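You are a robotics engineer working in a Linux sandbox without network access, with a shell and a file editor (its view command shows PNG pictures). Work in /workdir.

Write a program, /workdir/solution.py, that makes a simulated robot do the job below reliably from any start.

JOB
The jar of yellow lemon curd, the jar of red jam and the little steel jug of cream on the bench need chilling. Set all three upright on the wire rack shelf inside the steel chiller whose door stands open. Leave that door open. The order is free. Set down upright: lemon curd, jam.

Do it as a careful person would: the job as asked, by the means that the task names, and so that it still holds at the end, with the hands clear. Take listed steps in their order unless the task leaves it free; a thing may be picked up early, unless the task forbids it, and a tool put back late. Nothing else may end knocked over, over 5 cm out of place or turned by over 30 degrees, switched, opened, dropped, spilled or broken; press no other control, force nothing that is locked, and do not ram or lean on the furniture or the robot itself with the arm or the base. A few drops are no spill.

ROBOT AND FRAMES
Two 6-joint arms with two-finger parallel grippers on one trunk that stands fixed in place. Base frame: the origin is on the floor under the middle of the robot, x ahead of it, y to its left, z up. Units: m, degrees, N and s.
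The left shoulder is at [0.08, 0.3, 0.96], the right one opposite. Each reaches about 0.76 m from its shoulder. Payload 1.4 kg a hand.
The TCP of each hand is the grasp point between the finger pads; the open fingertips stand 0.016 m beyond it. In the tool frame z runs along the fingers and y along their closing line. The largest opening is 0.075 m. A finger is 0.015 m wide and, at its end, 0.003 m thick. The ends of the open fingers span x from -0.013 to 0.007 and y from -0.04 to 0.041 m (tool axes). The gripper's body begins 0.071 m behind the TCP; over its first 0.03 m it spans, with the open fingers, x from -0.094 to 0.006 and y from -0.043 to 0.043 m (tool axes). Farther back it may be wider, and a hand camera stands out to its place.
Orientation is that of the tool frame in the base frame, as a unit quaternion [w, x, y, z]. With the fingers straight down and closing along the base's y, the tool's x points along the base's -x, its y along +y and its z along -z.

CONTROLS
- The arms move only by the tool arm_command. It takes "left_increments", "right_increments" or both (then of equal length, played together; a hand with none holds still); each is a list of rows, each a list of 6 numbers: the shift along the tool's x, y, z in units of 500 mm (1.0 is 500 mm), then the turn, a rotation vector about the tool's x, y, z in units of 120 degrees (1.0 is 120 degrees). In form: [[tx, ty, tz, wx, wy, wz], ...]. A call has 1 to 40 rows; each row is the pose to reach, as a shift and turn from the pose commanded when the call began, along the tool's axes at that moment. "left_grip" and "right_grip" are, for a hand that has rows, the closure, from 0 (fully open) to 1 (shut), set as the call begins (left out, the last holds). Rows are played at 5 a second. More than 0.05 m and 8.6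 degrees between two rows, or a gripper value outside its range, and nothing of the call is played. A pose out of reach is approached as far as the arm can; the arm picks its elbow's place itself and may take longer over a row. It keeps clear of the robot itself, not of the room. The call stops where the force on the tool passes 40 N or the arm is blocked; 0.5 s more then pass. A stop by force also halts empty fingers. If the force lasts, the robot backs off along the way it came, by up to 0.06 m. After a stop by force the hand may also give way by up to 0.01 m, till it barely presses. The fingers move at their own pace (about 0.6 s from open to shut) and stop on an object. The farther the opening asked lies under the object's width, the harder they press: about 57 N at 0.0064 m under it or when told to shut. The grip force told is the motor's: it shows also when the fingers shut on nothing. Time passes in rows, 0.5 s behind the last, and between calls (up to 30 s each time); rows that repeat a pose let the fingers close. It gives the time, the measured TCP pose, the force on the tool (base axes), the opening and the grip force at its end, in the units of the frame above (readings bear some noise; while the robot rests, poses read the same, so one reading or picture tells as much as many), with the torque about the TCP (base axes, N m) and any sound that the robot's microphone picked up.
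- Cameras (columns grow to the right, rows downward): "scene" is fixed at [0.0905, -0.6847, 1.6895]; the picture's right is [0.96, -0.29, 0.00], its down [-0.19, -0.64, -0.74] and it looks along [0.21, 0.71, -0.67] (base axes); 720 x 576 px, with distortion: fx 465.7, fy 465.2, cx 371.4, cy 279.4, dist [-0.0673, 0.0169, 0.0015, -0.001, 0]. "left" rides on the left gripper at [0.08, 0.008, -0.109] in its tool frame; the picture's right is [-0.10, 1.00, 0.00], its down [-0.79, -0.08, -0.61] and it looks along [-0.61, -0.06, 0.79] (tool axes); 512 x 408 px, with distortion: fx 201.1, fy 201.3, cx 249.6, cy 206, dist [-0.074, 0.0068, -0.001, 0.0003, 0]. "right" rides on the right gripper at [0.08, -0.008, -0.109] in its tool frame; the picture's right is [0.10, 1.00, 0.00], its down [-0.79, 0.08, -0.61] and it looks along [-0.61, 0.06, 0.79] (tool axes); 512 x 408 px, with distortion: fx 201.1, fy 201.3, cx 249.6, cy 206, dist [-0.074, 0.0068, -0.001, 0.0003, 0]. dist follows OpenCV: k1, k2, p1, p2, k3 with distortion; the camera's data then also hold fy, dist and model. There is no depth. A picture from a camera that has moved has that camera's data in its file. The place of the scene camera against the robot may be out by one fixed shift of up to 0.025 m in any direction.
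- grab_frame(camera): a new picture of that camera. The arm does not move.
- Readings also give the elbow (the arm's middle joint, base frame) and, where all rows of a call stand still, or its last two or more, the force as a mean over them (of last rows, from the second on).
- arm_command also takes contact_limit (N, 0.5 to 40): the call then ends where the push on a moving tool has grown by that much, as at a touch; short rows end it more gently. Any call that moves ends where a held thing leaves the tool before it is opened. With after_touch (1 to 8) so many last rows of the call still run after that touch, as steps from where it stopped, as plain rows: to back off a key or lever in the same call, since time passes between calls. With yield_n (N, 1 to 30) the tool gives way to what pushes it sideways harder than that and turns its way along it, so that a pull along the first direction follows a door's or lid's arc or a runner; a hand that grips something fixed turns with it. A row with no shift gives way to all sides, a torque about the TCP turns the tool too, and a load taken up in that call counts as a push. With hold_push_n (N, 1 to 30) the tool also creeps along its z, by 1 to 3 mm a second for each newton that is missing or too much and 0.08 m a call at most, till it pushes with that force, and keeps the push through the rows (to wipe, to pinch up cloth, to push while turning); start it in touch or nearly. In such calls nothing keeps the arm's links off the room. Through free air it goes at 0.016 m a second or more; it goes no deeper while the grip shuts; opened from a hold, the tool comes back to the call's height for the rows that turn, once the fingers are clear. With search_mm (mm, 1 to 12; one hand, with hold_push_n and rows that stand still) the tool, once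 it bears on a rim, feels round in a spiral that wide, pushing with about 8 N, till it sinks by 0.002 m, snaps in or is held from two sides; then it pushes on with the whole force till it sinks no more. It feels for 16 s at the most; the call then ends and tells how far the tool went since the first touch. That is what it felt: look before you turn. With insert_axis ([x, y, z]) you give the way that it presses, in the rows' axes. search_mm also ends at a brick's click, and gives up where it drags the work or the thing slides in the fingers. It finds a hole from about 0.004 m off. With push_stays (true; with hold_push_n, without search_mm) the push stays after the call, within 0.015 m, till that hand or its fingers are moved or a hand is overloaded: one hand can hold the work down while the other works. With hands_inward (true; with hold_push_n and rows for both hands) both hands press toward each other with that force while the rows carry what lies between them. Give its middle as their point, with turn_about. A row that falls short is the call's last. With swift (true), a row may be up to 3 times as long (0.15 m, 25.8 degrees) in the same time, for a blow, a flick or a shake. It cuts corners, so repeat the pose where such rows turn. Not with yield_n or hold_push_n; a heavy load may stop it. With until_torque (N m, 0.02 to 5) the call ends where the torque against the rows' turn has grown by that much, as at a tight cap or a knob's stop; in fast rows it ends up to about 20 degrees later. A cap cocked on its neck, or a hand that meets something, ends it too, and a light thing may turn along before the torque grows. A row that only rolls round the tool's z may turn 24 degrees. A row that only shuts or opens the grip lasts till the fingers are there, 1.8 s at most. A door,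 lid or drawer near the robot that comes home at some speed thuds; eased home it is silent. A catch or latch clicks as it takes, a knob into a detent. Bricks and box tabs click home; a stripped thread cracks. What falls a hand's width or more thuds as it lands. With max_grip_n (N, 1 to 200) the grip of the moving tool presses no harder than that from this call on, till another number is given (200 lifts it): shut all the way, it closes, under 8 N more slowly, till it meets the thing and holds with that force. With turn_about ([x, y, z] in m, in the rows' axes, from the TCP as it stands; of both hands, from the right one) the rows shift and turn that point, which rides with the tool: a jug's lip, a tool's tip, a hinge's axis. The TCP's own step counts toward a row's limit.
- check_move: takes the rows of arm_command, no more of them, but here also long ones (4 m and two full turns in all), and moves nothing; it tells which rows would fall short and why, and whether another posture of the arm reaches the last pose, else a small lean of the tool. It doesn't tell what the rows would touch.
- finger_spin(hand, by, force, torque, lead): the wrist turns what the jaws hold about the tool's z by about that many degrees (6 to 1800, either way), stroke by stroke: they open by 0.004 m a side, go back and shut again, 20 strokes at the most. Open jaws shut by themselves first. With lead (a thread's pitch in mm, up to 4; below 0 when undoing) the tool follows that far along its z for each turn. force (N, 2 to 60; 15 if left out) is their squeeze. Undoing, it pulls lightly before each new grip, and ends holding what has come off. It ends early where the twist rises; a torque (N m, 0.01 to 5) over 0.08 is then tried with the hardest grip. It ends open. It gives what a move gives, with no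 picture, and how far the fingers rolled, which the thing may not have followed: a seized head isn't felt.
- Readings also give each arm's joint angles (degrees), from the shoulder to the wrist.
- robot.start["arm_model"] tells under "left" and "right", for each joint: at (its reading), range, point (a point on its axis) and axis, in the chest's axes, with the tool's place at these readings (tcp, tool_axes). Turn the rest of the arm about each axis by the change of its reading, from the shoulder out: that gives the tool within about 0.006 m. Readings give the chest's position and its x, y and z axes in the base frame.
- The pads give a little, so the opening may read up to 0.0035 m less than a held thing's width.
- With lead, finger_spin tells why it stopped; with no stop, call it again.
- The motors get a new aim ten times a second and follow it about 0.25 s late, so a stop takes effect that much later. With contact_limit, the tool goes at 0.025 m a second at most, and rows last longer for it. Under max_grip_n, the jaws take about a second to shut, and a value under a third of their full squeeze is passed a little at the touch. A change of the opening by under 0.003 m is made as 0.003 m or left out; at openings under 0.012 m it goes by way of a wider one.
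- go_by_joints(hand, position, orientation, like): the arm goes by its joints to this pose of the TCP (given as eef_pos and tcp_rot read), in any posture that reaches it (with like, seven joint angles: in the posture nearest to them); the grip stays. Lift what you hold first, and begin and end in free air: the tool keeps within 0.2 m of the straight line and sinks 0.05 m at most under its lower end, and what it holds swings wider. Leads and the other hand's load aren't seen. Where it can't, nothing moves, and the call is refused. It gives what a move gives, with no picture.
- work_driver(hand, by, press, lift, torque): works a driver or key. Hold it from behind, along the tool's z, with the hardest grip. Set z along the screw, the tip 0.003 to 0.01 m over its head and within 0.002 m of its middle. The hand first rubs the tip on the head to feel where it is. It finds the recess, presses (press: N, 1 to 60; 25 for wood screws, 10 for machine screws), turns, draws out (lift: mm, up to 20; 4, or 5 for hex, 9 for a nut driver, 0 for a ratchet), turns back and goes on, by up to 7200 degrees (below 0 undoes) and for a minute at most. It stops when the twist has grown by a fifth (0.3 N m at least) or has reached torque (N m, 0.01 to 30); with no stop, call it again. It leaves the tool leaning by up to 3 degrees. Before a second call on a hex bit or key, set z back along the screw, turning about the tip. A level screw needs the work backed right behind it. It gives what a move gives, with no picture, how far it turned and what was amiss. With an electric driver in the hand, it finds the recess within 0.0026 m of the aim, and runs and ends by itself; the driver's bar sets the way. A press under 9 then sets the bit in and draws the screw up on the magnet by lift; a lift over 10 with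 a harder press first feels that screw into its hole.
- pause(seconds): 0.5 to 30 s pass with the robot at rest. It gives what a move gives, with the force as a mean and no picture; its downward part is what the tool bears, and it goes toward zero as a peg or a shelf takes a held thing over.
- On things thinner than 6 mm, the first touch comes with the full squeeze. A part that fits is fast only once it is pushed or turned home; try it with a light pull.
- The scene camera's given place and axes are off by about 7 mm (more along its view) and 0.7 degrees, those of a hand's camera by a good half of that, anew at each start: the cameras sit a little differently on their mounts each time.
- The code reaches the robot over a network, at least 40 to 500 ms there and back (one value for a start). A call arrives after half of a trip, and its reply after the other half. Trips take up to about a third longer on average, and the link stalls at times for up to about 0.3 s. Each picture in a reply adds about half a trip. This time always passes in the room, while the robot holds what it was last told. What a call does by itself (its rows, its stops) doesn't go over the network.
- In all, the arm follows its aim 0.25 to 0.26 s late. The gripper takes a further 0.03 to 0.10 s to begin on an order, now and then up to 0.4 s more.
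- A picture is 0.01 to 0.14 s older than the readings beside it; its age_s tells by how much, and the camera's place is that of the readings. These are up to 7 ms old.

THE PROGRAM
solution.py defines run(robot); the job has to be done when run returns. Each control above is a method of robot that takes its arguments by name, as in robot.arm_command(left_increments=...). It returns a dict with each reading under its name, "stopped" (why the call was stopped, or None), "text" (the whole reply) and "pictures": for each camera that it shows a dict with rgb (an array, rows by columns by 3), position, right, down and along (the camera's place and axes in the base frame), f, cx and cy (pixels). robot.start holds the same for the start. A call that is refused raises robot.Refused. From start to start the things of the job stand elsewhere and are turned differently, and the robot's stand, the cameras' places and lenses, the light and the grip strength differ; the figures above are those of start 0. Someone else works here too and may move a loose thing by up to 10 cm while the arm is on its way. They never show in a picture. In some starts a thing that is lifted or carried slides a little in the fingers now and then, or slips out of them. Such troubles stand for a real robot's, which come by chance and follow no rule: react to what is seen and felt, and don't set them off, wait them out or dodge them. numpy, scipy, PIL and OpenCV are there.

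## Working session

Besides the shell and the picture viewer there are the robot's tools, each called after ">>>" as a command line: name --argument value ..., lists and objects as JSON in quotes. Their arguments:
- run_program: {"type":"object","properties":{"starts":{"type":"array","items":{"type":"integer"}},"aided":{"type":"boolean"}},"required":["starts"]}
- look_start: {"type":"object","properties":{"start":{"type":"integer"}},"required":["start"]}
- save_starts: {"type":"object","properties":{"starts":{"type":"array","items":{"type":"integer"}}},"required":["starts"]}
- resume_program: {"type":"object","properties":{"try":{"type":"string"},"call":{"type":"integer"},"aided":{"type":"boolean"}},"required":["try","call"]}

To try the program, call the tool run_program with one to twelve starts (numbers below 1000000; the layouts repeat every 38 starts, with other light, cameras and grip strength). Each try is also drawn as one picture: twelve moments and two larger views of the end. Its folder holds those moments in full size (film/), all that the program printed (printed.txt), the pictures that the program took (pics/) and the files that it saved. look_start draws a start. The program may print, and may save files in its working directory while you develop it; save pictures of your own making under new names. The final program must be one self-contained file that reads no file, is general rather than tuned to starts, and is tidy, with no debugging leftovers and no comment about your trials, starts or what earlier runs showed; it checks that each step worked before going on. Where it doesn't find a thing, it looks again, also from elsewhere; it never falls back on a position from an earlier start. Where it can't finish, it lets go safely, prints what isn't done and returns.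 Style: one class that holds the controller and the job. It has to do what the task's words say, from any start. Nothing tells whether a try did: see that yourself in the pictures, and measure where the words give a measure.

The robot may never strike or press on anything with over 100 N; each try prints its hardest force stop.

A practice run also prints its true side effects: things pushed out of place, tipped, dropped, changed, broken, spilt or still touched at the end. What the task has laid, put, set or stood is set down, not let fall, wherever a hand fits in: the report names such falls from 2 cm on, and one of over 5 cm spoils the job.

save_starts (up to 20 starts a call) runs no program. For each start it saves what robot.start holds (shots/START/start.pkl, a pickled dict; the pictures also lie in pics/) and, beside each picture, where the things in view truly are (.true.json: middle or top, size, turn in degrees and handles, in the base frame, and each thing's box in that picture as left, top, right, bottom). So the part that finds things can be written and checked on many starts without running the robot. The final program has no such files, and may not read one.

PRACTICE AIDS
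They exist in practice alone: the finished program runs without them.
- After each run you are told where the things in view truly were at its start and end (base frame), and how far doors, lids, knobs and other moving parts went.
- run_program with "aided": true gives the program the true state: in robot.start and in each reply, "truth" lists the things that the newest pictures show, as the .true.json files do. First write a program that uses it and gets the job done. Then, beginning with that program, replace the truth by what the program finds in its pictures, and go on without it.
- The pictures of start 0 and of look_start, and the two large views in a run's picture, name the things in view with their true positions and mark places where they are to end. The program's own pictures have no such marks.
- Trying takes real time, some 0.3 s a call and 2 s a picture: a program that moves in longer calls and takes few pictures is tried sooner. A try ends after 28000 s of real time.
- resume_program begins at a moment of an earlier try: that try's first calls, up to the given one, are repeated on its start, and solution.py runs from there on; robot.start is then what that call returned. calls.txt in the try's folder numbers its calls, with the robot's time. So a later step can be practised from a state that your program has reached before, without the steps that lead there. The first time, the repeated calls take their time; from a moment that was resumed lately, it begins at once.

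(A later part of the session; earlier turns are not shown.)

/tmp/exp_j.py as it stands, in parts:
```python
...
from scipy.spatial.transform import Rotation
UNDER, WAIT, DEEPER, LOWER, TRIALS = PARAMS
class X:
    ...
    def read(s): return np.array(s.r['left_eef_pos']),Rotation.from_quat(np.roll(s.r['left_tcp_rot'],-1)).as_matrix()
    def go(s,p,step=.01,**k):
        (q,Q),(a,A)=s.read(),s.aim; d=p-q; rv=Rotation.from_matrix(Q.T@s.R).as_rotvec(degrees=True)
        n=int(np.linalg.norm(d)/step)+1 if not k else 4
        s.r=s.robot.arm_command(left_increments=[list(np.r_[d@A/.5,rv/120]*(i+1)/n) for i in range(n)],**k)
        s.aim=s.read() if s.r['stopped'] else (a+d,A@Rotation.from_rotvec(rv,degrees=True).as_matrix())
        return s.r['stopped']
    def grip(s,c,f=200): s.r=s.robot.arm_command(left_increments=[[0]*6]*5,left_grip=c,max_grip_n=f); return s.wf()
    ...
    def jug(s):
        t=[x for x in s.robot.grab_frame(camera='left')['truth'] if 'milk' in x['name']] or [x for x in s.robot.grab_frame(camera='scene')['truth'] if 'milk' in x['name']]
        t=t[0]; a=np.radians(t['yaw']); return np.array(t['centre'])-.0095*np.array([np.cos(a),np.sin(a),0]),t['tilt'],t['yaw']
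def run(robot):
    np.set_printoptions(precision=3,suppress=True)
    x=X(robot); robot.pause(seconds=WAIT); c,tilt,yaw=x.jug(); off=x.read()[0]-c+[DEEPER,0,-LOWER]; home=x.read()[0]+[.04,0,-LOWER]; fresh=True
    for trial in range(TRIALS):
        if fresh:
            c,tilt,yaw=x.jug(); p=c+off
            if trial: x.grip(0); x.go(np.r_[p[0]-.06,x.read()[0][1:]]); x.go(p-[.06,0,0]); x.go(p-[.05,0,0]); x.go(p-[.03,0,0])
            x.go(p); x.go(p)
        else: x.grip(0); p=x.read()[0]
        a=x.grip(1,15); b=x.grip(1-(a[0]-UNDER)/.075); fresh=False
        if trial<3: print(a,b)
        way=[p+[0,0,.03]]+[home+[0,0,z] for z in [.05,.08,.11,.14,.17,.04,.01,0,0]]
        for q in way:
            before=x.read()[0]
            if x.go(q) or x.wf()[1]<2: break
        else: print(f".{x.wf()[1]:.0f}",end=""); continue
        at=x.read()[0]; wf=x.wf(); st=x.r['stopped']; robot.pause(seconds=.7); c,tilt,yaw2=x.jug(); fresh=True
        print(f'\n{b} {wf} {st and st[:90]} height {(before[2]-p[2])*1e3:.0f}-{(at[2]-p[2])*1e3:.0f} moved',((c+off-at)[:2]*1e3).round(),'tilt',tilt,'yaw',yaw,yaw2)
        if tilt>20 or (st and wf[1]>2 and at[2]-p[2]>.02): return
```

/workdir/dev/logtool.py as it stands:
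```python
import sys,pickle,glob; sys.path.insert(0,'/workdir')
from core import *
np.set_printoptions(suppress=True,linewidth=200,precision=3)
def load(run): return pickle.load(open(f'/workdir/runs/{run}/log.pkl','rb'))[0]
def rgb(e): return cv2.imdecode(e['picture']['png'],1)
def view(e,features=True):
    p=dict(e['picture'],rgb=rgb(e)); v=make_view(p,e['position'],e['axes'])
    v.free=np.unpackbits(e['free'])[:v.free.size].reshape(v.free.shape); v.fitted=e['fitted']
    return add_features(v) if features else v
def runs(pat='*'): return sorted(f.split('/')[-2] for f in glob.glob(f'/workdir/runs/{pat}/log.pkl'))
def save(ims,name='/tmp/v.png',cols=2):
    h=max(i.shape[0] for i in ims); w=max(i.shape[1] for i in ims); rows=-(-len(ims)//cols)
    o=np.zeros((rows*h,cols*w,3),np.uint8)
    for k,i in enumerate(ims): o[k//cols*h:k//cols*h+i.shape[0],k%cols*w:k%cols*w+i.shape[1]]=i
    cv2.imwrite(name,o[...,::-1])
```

```bash
cd /workdir
python - <<'E'
s=open('/tmp/exp_j.py').read()
s=s[:s.index('def run')].replace('UNDER, WAIT, DEEPER, LOWER, TRIALS = PARAMS','CASES = PARAMS')+'''
def run(robot):
    np.set_printoptions(precision=3,suppress=True)
    x=X(robot); c,tilt,yaw=x.jug(); p0=x.read()[0]; off=p0-c; f=x.R[:,2]*[1,1,0]; f/=np.linalg.norm(f); print(off,f,np.degrees(np.arcsin(-x.R[2,2])))
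    x.go(p0-.05*f); x.go(p0-.05*f+[0,0,.05]); x.grip(1,15)
    for ahead,press,pull in CASES:
        c,tilt,yaw=x.jug(); p=c+off+(.005+ahead)*f+[0,0,.045]
        x.go(p); x.go(p); z=[]
        a0=x.aim[0].copy()
        def rel(d,step=.004):
            n=int(np.linalg.norm(d)/step)+1; a,A=x.aim
            x.r=robot.arm_command(left_increments=[list(np.r_[d@A/.5,0,0,0]*(i+1)/n) for i in range(n)]); x.aim=(a+d,A)
            if x.r['stopped']: print(x.r['stopped'])
        for k in range(12):
            rel(np.array([0,0,-.005])); lag=(x.read()[0]-x.aim[0])[2]-(p-a0)[2]; z.append(round(lag*1e3))
            if lag>press: break
        print('lag',z,'z',(x.read()[0]-p)[2].round(4),x.r['left_contact_force'],x.jug()[0]-c)
        q=x.read()[0]
        for k in range(3):
            rel(-f*pull/3); j=x.jug(); print('  hand',((x.read()[0]-q)*1e3).round(),'jug',((j[0]-c)*1e3).round(),j[1:],x.r['left_contact_force'])
            if j[1]>10: break
        rel(np.array([0,0,(a0-x.aim[0])[2]+.005])); j=x.jug(); print('  after',((j[0]-c)*1e3).round(),j[1:])
        if j[1]>10: return
'''
open('/tmp/exp_l.py','w').write(s)
E
sed 's/= PARAMS/= [(.018,.02,.018)]/' /tmp/exp_l.py > solution.py
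```

```text
(no output)
```

>>> resume_program --try "029_start79" --call 195 --aided true

```text
start 79: the program ran to its end; ended at 240 s after 24 calls; force stops 0; side effects: none; picture: runs/050_start79/film.png
truly, at the start (base frame, m): little milk jug middle [0.483, 0.0, 0.93], turned -17.0 degrees; blast chiller shelf top [0.75, 0.34, 1.06], turned 90.0 degrees; lemon curd jar middle [0.502, 0.183, 0.957], turned -21.0 degrees; strawberry jam jar middle [0.543, -0.113, 0.957], turned 164.0 degrees; small dough roll tray middle [0.5, -0.275, 0.906], turned -90.0 degrees; right dough roll middle [0.5, -0.325, 0.92], turned 90.0 degrees; left dough roll middle [0.5, -0.225, 0.92], turned 90.0 degrees; spare lids drawer middle [0.624, 0.33, 0.711], slid to 0.0 (shut 0.0, open 0.42); dough prover door middle [0.598, -0.251, 1.106], turned to 0.0 degrees (shut 0.0, open 100.0); prover water dish middle [0.69, -0.34, 0.968], turned 90.0 degrees; water jug middle [0.536, -0.597, 0.965], turned -130.0 degrees; bulk cupboard left door middle [0.478, -0.208, 0.501], turned to 0.0 degrees (shut 0.0, open 100.0)
truly, at the end (base frame, m): little milk jug middle [0.47, 0.004, 0.93], turned -16.0 degrees; blast chiller shelf top [0.75, 0.34, 1.06], turned 90.0 degrees; lemon curd jar middle [0.653, 0.213, 1.117], turned -20.0 degrees; strawberry jam jar middle [0.654, 0.468, 1.117], turned 163.0 degrees; left dough roll middle [0.5, -0.225, 0.92], turned 90.0 degrees; small dough roll tray middle [0.5, -0.275, 0.906], turned -90.0 degrees; dough prover door middle [0.598, -0.251, 1.106], turned to 0.0 degrees (shut 0.0, open 100.0); right dough roll middle [0.5, -0.325, 0.92], turned 90.0 degrees; prover water dish middle [0.69, -0.34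, 0.968], turned 90.0 degrees; blast chiller switch middle [0.575, 0.17, 1.346], turned to 0.0 degrees (shut 0.0, open 24.0); spare lids drawer middle [0.624, 0.33, 0.711], slid to 0.0 (shut 0.0, open 0.42)
truly, parts that move: spare lids drawer slides from 0 (shut) to 420 (open) mm: 0 at the start, 0 to 0 on the way, 0 at the end; dough prover door turns from 0 (shut) to 100 (open) degrees: 0 at the start, 0 to 0 on the way, 0 at the end; bulk cupboard left door turns from 0 (shut) to 100 (open) degrees: 0 at the start, 0 to 0 on the way, 0 at the end; blast chiller switch turns from 0 (shut) to 24 (open) degrees: 0 at the start, 0 to 0 on the way, 0 at the end
[-0.007 -0.002  0.013] [ 1.     0.006 -0.   ] 10.262070182742168
lag [2, 6, 5, 6, 9, 15, 19, 24] z -0.016 [-0.7, 0.6, 3.8] [ 0.002 -0.001  0.001]
  hand [-3. -1.  0.] jug [2. 0. 0.] (2, -17.0) [2.5, 0.0, 3.1]
  hand [-6. -1.  0.] jug [0. 0. 0.] (0, -17.0) [5.8, -4.0, 1.7]
  hand [-12.  -1.   0.] jug [-6.  0.  0.] (0, -17.0) [5.2, -3.6, 2.8]
  after [-13.   4.   0.] (0, -16.0)
```

```bash
cd /workdir && awk '$2>55.5 && $2<60.5' runs/043_start94/calls.txt; python - <<'E'
s=open('/tmp/exp_j.py').read()
s=s[:s.index('def run')].replace('UNDER, WAIT, DEEPER, LOWER, TRIALS = PARAMS','PUSHES, CASES = PARAMS').replace("'milk'","'curd'").replace('.0095*','0*')+'''
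def run(robot):
    np.set_printoptions(precision=3,suppress=True)
    x=X(robot); c,tilt,yaw=x.jug(); p0=x.read()[0]; off=p0-c; f=x.R[:,2]*[1,1,0]; f/=np.linalg.norm(f); print(off,f,np.degrees(np.arcsin(-x.R[2,2])))
    def rel(d,step=.004):
        n=int(np.linalg.norm(d)/step)+1; a,A=x.aim
        x.r=robot.arm_command(left_increments=[list(np.r_[d@A/.5,0,0,0]*(i+1)/n) for i in range(n)]); x.aim=(a+d,A)
        if x.r['stopped']: print(x.r['stopped'])
    x.go(p0-.07*f); x.grip(1,15)
    for h in PUSHES:
        c,tilt,yaw=x.jug(); p=c+off-.06*f+[0,0,h-.1]; x.go(p); x.go(p); x.go(p+.012*f); x.go(p+.018*f); j=x.jug(); print('push',h,((j[0]-c)*1e3).round(),j[1:]); x.go(p); print('   back',((x.jug()[0]-c)*1e3).round())
    x.go(p0-.07*f+[0,0,.04])
    for ahead,press,pull in CASES:
        c,tilt,yaw=x.jug(); p=c+off+(ahead-.016)*f+[0,0,.036]
        x.go(p); x.go(p); z=[]
        a0=x.aim[0].copy()
        for k in range(16):
            rel(np.array([0,0,-.008])); lag=(x.read()[0]-x.aim[0])[2]-(p-a0)[2]; z.append(round(lag*1e3))
            if lag>press: break
        print('ahead',ahead,'lag',z,'z',(x.read()[0]-p)[2].round(4),x.r['left_contact_force'],x.jug()[0]-c)
        q=x.read()[0]
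        for k in range(3):
            rel(-f*pull/3); j=x.jug(); print('  hand',((x.read()[0]-q)*1e3).round(),'jar',((j[0]-c)*1e3).round(),j[1:],x.r['left_contact_force'])
            if j[1]>8: break
        rel(np.array([0,0,(a0-x.aim[0])[2]+.005])); j=x.jug(); print('  after',((j[0]-c)*1e3).round(),j[1:])
        if j[1]>10: return
'''
open('/tmp/exp_m.py','w').write(s)
E
sed 's/= PARAMS/= [.108,.085,.07],[(.028,.035,.024),(.018,.035,.024)]/' /tmp/exp_m.py > solution.py
```

```text
32 56.0 s arm_command
33 57.2 s arm_command
34 59.0 s arm_command
35 59.9 s go_by_joints
```

>>> resume_program --try "043_start94" --call 33 --aided true

```text
start 94: the program ran to its end; ended at 122 s after 66 calls; force stops 1, the hardest at 53 N; side effects: none; picture: runs/051_start94/film.png
truly, at the start (base frame, m): little milk jug middle [0.456, 0.166, 0.93], turned -61.0 degrees; blast chiller shelf top [0.7, 0.29, 1.06], turned 90.0 degrees; lemon curd jar middle [0.474, 0.289, 0.957], turned -31.0 degrees; strawberry jam jar middle [0.433, 0.057, 0.957], turned 175.0 degrees; right dough roll middle [0.45, -0.18, 0.92], turned 90.0 degrees; small dough roll tray middle [0.45, -0.13, 0.906], turned -90.0 degrees; left dough roll middle [0.45, -0.08, 0.92], turned 90.0 degrees; blast chiller door middle [0.246, 0.519, 1.105], turned to 90.0 degrees (shut 0.0, open 100.0); spare lids drawer middle [0.574, 0.28, 0.711], slid to 0.0 (shut 0.0, open 0.42); dough prover door middle [0.548, -0.301, 1.106], turned to 0.0 degrees (shut 0.0, open 100.0); prover water dish middle [0.64, -0.39, 0.968], turned 90.0 degrees; water jug middle [0.486, -0.647, 0.965], turned -130.0 degrees; bulk cupboard left door middle [0.428, -0.258, 0.501], turned to 0.0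 degrees (shut 0.0, open 100.0)
truly, at the end (base frame, m): little milk jug middle [0.456, 0.166, 0.93], turned -61.0 degrees; blast chiller shelf top [0.7, 0.29, 1.06], turned 90.0 degrees; lemon curd jar middle [0.445, 0.292, 0.957], turned -27.0 degrees; strawberry jam jar middle [0.433, 0.057, 0.957], turned 175.0 degrees; right dough roll middle [0.45, -0.18, 0.92], turned 90.0 degrees; blast chiller door middle [0.246, 0.519, 1.105], turned to 90.0 degrees (shut 0.0, open 100.0); small dough roll tray middle [0.45, -0.13, 0.906], turned -90.0 degrees; dough prover door middle [0.548, -0.301, 1.106], turned to 0.0 degrees (shut 0.0, open 100.0); left dough roll middle [0.45, -0.08, 0.92], turned 90.0 degrees; spare lids drawer middle [0.574, 0.28, 0.711], slid to 0.0 (shut 0.0, open 0.42); blast chiller switch middle [0.525, 0.12, 1.346], turned to 0.0 degrees (shut 0.0, open 24.0); prover water dish middle [0.64, -0.39, 0.968], turned 90.0 degrees
truly, parts that move: blast chiller door turns from 0 (shut) to 100 (open) degrees: 90 at the start, 90 to 90 on the way, 90 at the end; spare lids drawer slides from 0 (shut) to 420 (open) mm: 0 at the start, 0 to 0 on the way, 0 at the end; dough prover door turns from 0 (shut) to 100 (open) degrees: 0 at the start, 0 to 0 on the way, 0 at the end; bulk cupboard left door turns from 0 (shut) to 100 (open) degrees: 0 at the start, 0 to 0 on the way, 0 at the end; blast chiller switch turns from 0 (shut) to 24 (open) degrees: 0 at the start, 0 to 0 on the way, 0 at the end
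[ 0.014 -0.     0.036] [ 1.     0.013 -0.   ] 8.421324340539003
push 0.108 [11.  0.  1.] (0, -30.0)
   back [11.  0.  0.]
push 0.085 [ 9. -1.  5.] (10, -27.0)
   back [7. 1. 0.]
push 0.07 [1. 0. 1.] (2, -26.0)
   back [1. 0. 1.]
ahead 0.028 lag [10, 8, 9, 16, 23, 31, 39] z -0.0168 [-1.3, -1.7, 5.2] [0. 0. 0.]
  hand [-4.  0.  0.] jar [-2.  0.  1.] (1, -27.0) [5.2, -0.8, 4.1]
  hand [-12.  -0.   0.] jar [-9.  1.  1.] (2, -27.0) [4.6, -0.4, 2.7]
  hand [-20.   0.   1.] jar [-17.   1.   1.] (1, -27.0) [4.2, -0.3, 3.6]
  after [-25.   1.   0.] (0, -27.0)
ahead 0.018 lag [2, 2, 9, 16, 23, 31, 39] z -0.0172 [-2.2, -1.6, 6.6] [0.004 0.    0.   ]
  hand [-5. -0.  0.] jar [0. 0. 1.] (2, -27.0) [4.5, -0.6, 4.5]
  hand [-13.  -0.   0.] jar [-7.  0.  1.] (2, -27.0) [3.4, 0.5, 4.1]
  hand [-21.  -1.   0.] jar [-15.   1.   1.] (2, -27.0) [6.8, 0.2, 2.0]
  after [-22.   1.   0.] (0, -27.0)
```

```bash
cd /workdir
grep -n -B4 "LOST" runs/049_start101/log.txt | cut -c1-120; grep -n -B5 "jam LOST" runs/049_start86/log.txt | cut -c1-120 | head -8; grep -n -B5 "jam LOST" runs/043_start91/log.txt | cut -c1-120; cat dev/show.py | head -40
```

```text
101-266 close jam (-24 -67 1)  
102-268 grip 0.075 0.075 [ -0.162  -0.483   1.006 -24.583   2.785   0.462]
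103-271 #37 look survey left True (1 1 -1) [0.4 0.1 0.1]
104-271 #38 look survey right True (0 0 -1) [ 0.1 -0.  -0.1]
105:271 survey lemon curd LOST
--
107-271 survey jug (-2 1 0)  
108-271 route work left (52 53 42 31) [[-0.21, -0.38, 0.96, -31.85, 2.27, 0.18], [-0.2, -0.27, 0.98, -22.64, 8.58, 0.12]
109-288 #40 look survey left True (-3 -1 5) [-0.2 -0.2 -0.6]
110-288 #41 look survey right True (0 -0 1) [-0.  0. -0.]
111:288 survey lemon curd LOST
137-340 survey jug LOST
138-340 route work left (58 45 65 96) [[-0.13, -0.13, 1.09, -22.58, -4.92, -0.26], [-0.16, -0.17, 1.07, -12.6, -3.06, -0
139-356 #50 look survey left True (-1 1 0) [-0.4 -0.3  1.3]
140-356 #51 look survey right True (1 -1 -3) [-0.2 -0.4 -0.2]
141-356 survey lemon curd (-2 0 1)  
142:356 survey jam LOST
143-356 survey jug LOST
144-356 route work left (43 45 49 67) [[-0.2, -0.16, 1.0, -19.13, 17.98, 0.88], [-0.2, -0.09, 0.99, -8.57, 19.78, 0.58],
53-198 grip 0.075 0.075 [-0.074 -0.536  1.073 -0.078 -3.288 -1.687]
54-201 MOVED strawberry jam jar (8 -1 0) tilt 0 survey
55-201 #19 look survey left True (1 1 -2) [ 0.2 -0.2  0.1]
56-201 #20 look survey right True (-2 2 -1) [-0.3 -0.1 -0.1]
57-201 survey lemon curd (-3 0 1)  
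58:201 survey jam LOST
from logtool import *
def crop(e,v,name,foot,size=330,marks=True,im=None):
    sh=SHAPES[name]; c=project(v,foot+sh.height/2*UP); d=(foot+sh.height/2*UP-v.position)@v.axes[:,2]; half=max(14,v.focal[0]*(sh.height*.55+.025)/d)
    k=size/(2*half); s=-1 if e['camera']!='scene' else 1
    M=np.array([[s*k,0,size/2-s*k*c[0]],[0,s*k,size/2-s*k*c[1]]])
    o=cv2.warpAffine(rgb(e) if im is None else im,M,(size,size),flags=cv2.INTER_CUBIC)
    o=np.clip(o*(230/np.percentile(o,98)),0,255).astype(np.uint8)
    def dots(P,col):
        for p in project(v,P)@M[:,:2].T+M[:,2]: cv2.circle(o,tuple(int(x) for x in p.round()),1,col,-1)
    if marks: dots(outline(v,sh,foot[None])[0][0],(0,255,0))
    return o,dots
if __name__=='__main__':
    ims=[]
    for a in sys.argv[1:]:
        r,i=a.split(':'); e=load(r)[int(i)]; v=view(e); t=e['truth']['jug']
        o,dots=crop(e,v,'jug',t[0]); h=np.radians(t[1])
        dots(t[0]+HANDLE[:,:1]*[np.cos(h),np.sin(h),0]+HANDLE[:,1:]*UP,(255,0,0)); ims.append(o)
    save(ims,cols=4)
```

```bash
cd /workdir && wc -l src/*.py dev/tail.py && cat build.py && cat src/a_geometry.py
```

```text
  201 src/a_geometry.py
  197 src/b_vision.py
  169 src/c_things.py
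  612 src/d_job.py
   83 dev/tail.py
 1262 total
import sys,glob
src=''.join(open(f).read() for f in sorted(glob.glob('/workdir/src/*.py')))
mode=sys.argv[1]
parts={'truth':['tail','tail_truth','run_truth'],'dev':['tail','run_dev'],'final':['run_final']}[mode]
open('/workdir/core.py','w').write(src)
open('/workdir/solution.py','w').write(src+''.join(open(f'/workdir/dev/{p}.py').read() for p in parts))
"""Sets the lemon curd, the jam and the jug of cream upright on the rack of the open chiller.

Places are kept in the room frame: its origin lies on the floor under the middle of the
chiller's front, x runs into the chiller, y to the left and z up. A pose of a hand is
[x, y, z, heading, pitch, roll]; with all angles zero the fingers point level along x.
"""
from itertools import permutations, product
from types import SimpleNamespace

import cv2
import numpy as np
from scipy.ndimage import map_coordinates, maximum_filter, maximum_filter1d
from scipy.spatial.transform import Rotation

UP = np.array([0.0, 0.0, 1.0])
RISE = np.array([0.0, 0.0, 1.0, 0.0, 0.0, 0.0])

# The robot.
SIDE = {"left": 1, "right": -1}
OTHER = {"left": "right", "right": "left"}
LEVEL_TOOL = np.array([[0.0, 0, 1], [0, 1, 0], [-1, 0, 0]])
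JOINT_LOW = np.array([-145.0, -88, 14, -88, -88, -118])
JOINT_HIGH = np.array([145.0, 118, 175, 88, 88, 118])
UPPER_ARM, FOREARM = 0.264, 0.2522
FULL_OPENING = 0.075
PLATE = np.array([[[-0.12, -0.43, 0.0], [0.14, 0.43, 0.9]]])
MAST = np.array([[-0.055, 0.0, 0.04, 1.7]])
SHOULDERS = np.array([[0.06, 0.3, 0.067, 1.0], [0.06, -0.3, 0.067, 1.0]])

# The furniture, as boxes from corner to corner.
BENCH, BENCH_EDGE, MID_BENCH, RACK, CEILING = 0.90, -0.13, -0.08, 1.06, 1.29
FURNITURE = np.array([
    [[-0.133, -2.0, 0.0], [0.6, 0.31, BENCH]],  # bench top
    [[-0.165, -2.0, 0.0], [0.6, 0.31, 0.83]],  # cupboards with their handles
    [[0.0, -0.251, BENCH], [0.44, -0.22, 1.40]],  # chiller: sides, roof, floor, rack, switch, door
    [[0.0, 0.22, BENCH], [0.44, 0.251, 1.40]],
    [[0.0, -0.25, CEILING], [0.44, 0.25, 1.40]],
    [[0.0, -0.25, BENCH], [0.44, 0.25, 0.95]],
    [[0.012, -0.22, 1.052], [0.44, 0.22, RACK]],
    [[-0.02, -0.19, 1.32], [0.0, -0.15, 1.37]],
    [[-0.533, 0.214, 0.92], [-0.033, 0.31, CEILING]],
    [[-2.0, 0.30, 0.0], [0.6, 0.6, 2.0]],  # wall
    [[0.008, -0.84, BENCH], [0.5, -0.331, 1.40]],  # dough prover and its handle
    [[-0.045, -0.81, 1.03], [0.01, -0.75, 1.28]],
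])
SLOT_DEPTH, SLOT_SIDES = 0.072, np.array([0.125, 0.0, -0.125])

# The ways to hold a thing. A jar is wider than the fingers open, so it is held by its lid. The jug
# is held round its body or, where there is no room for that, nipped and moved to a better place.
# "short" is how far the grasp point stays off the thing's axis, "leeway" how far a handle may
# point from straight ahead and from straight back. Only a nearly level hand fits into the chiller.
BY_LID = SimpleNamespace(height=0.1, short=0.0, opening=FULL_OPENING, width=0.063, slack=0.0025, squeeze=60,
                         pace=0.006, pitches=(2, 6, 20, 45, 75), rack_pitch=2, leeway=(np.inf, np.inf), risk=0.0)
BY_BODY = SimpleNamespace(height=0.038, short=0.005, opening=FULL_OPENING, width=0.048, slack=0.005, squeeze=15,
                          pace=0.015, pitches=(11, 17, 28, 35, 45, 60, 85), rack_pitch=14, leeway=(72, 52), risk=0.0)
BY_TIPS = SimpleNamespace(height=0.039, short=0.024, opening=0.055, width=0.046, slack=0.005, squeeze=15,
                          pitches=(23, 26, 29), leeway=(128, 35), risk=0.3)

# The things. "walls" and "rims" give the outline that a camera sees.
JAR = SimpleNamespace(
    radius=0.038, height=0.115, holds=(BY_LID,), steady_from=0.09, doubt=(0.01, 0.008, 0.006),
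    walls=[(0.0325, 0.101, 0.0325, 0.114, 5), (0.0378, 0.01, 0.0378, 0.076, 6)],
    rims=[(0.0325, 0.115, True, 14), (0.0325, 0.099, False, 14), (0.036, 0.001, False, 6)])
JUG = SimpleNamespace(
    radius=0.027, height=0.06, holds=(BY_BODY,), steady_from=0.0, doubt=(0.005, 0.004, 0.003),
    walls=[(0.0265, 0.004, 0.0229, 0.058, 10)],
    rims=[(0.0225, 0.06, True, 12), (0.0265, 0.0, False, 14)])
HANDLE = np.array([(0.027, 0.052), (0.039, 0.0515), (0.0435, 0.043), (0.042, 0.027), (0.036, 0.02), (0.029, 0.0178)])
SHAPES = {"lemon curd": JAR, "jam": JAR, "jug": JUG}
HEADINGS = np.arange(-90.0, 91.0, 6.0)
UNSAFE, MOST_TRIES, MOST_ROUNDS = 10.0, 12, 30


def turn(axes, degrees):
    return Rotation.from_euler(axes, degrees, degrees=True).as_matrix()


def lattice(*spans):
    return np.stack(np.meshgrid(*spans, indexing="ij"), -1)


def ahead(frame, lead):
    """The place and axes that lie off a frame by the lead, a shift and a turn in the frame's own axes."""
    return frame[0] + frame[1] @ lead[0], frame[1] @ lead[1]


def tool_axes(poses):
    return turn("ZXY", poses[..., [3, 5, 4]]) @ LEVEL_TOOL


def make_poses(places, heading, pitch):
    """Poses without roll; the arguments are broadcast against each other."""
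    return np.stack(np.broadcast_arrays(*np.moveaxis(places, -1, 0), heading, pitch, 0.0), -1)


def backed_off(poses, distance):
    """The poses from which the fingers slide straight onto a thing, or off it."""
    heading, slope = np.radians(poses[..., 3]), np.radians(np.clip(1.3 * (poses[..., 4] - 20), 0, 90))
    way = np.stack([np.cos(slope) * np.cos(heading), np.cos(slope) * np.sin(heading), -np.sin(slope)], -1)
    return poses - distance * np.concatenate([way, 0 * way], -1)


def grip_poses(hold, feet, heading, pitch):
    """The poses in which a hand holds a thing that stands at these feet."""
    return backed_off(make_poses(feet + hold.height * UP, heading, pitch), hold.short)


def foot_under(hold, poses):
    return backed_off(poses, -hold.short)[..., :3] - hold.height * UP


def path_length(steps):
    return np.maximum(np.linalg.norm(steps[..., :3], axis=-1), np.linalg.norm(steps[..., 3:], axis=-1) / 200)


def subdivide(nodes, step):
    """Poses at most a step apart along the nodes, without the first."""
    return np.concatenate([np.linspace(a, b, int(path_length(b - a) / step) + 2)[1:] for a, b in zip(nodes, nodes[1:])])


def hand_balls(hand, opening):
    """Balls [x, y, z, radius] in the tool frame that cover the camera on its stalk, and the gripper."""
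    side, half = 0.008 * SIDE[hand], opening / 2
    camera = [(x, side, -0.12, 0.01) for x in (0.015, 0.04, 0.062)] + [(0.089, side, -0.121, 0.02)]
    gripper = [(-0.0435, 0, z, 0.032) for z in (-0.105, -0.14, -0.175)]
    gripper += [(x, y, -0.079, 0.014) for x in (-0.008, -0.044, -0.08) for y in (-0.029, 0, 0.029)]
    for sign in (-1, 1):
        finger = [(-0.002, -0.002, 0.01, 0.006), (-0.003, -0.002, 0.002, 0.007), (-0.004, -0.001, -0.006, 0.008),
                  (-0.008, 0.003, -0.028, 0.012), (-0.034, 0.005, -0.036, 0.011)]
        gripper += [(x, sign * (half + y), z, radius) for x, y, z, radius in finger]
        gripper += [(x, sign * (half + 0.012), -0.057, 0.014) for x in (-0.008, -0.032, -0.056, -0.08)]
    return np.array(camera + gripper)


def load_balls(shape):
    """Balls that cover a held thing, about its foot."""
    ring = [(np.cos(angle), np.sin(angle)) for angle in np.arange(8) * np.pi / 4]
    return np.array([(0.025 * x, 0.025 * y, 0.015, 0.015) for x, y in ring] + [(0, 0, shape.height - 0.03, 0.04)])


def arm_posture(hand, position, axes):
    """For tool poses in the base frame: how far the arm is from its limits, and balls that cover it."""
    fingers = axes[:, :, 2]
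    wrist = position - 0.1666 * fingers - 0.0435 * axes[:, :, 0]
    foot = np.array([0.06, 0.3 * SIDE[hand], 0.96])
    swing = np.arctan2(wrist[:, 1] - foot[1], wrist[:, 0] - foot[0])
    out = np.stack([np.cos(swing), np.sin(swing), 0 * swing], 1)

    def along(angle):
        return np.sin(angle)[:, None] * out + np.cos(angle)[:, None] * UP

    slope = np.arctan2((fingers * out).sum(1), fingers[:, 2]) % (2 * np.pi)
    wag = np.arcsin(np.clip((fingers * np.cross(UP, out)).sum(1), -1, 1))
    wag_axis = along(slope + np.pi / 2)
    roll = np.arctan2((np.cross(wag_axis, axes[:, :, 0]) * fingers).sum(1), (wag_axis * axes[:, :, 0]).sum(1))
    shoulder, bend = foot + 0.02 * out, wrist - 0.0739 * along(slope)
    reach, rise = ((bend - shoulder) * out).sum(1), bend[:, 2] - shoulder[:, 2]
    span = np.hypot(reach, rise)
    fold = np.arccos(np.clip((span ** 2 - UPPER_ARM ** 2 - FOREARM ** 2) / (2 * UPPER_ARM * FOREARM), -1, 1))
    lift = np.arctan2(reach, rise) - np.arctan2(FOREARM * np.sin(fold), UPPER_ARM + FOREARM * np.cos(fold))
    fold = fold + np.radians(13.76)
    joints = np.degrees(np.stack([swing, lift, fold, slope - lift - fold, wag, roll], 1))
    slack = 0.003 * np.minimum(joints - JOINT_LOW, JOINT_HIGH - joints).min(1)
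    slack = np.minimum(slack, 1.5 * (UPPER_ARM + FOREARM - span))
    elbow = shoulder + UPPER_ARM * along(lift)
    knuckle = bend - 0.245 * along(lift + fold)
    centres = [shoulder + t * (elbow - shoulder) for t in (0.3, 0.55, 0.8, 1)]
    centres += [knuckle + t * (bend - knuckle) for t in (0, 0.25, 0.5, 0.75, 1)]
    centres += [wrist - 0.05 * wag_axis, wrist - 0.072 * wag_axis, (wrist + bend) / 2 - 0.04 * wag_axis]
    radii = np.array([0.042, 0.042, 0.047, 0.06, 0.06, 0.042, 0.042, 0.044, 0.046, 0.034, 0.034, 0.03])
    return slack, np.stack(centres, 1), radii


def box_distance(points, boxes):
    """Distance to the nearest box, negative inside it."""
    nearest = np.full(points.shape[:-1], np.inf, np.float32)
    x, y, z = np.moveaxis(points, -1, 0).astype(np.float32)
    for low, high in np.asarray(boxes, np.float32):
        gaps = np.array([np.maximum(a - along, along - b) for along, a, b in zip((x, y, z), low, high)])
        nearest = np.minimum(nearest, np.sqrt((np.maximum(gaps, 0) ** 2).sum(0)) + np.minimum(gaps.max(0), 0))
    return nearest


def post_distance(points, posts):
    """Distance to the nearest upright cylinder [x, y, radius, top], negative inside it."""
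    nearest = np.full(points.shape[:-1], np.inf)
    for x, y, radius, top in posts:
        beside, above = np.hypot(points[..., 0] - x, points[..., 1] - y) - radius, points[..., 2] - top
        outside = np.hypot(np.maximum(beside, 0), np.maximum(above, 0))
        nearest = np.minimum(nearest, outside + np.minimum(np.maximum(beside, above), 0))
    return nearest


def tightness(gaps, margin):
    return (np.maximum(1 - gaps / margin, 0) ** 2).sum(-1)


def handle_risk(hold, angle):
    """How much a handle at this angle from the hand's heading is in the way of the fingers."""
    angle = np.abs((angle + 180) % 360 - 180)
    return np.minimum(angle / hold.leeway[0], (180 - angle) / hold.leeway[1]) ** 6
```

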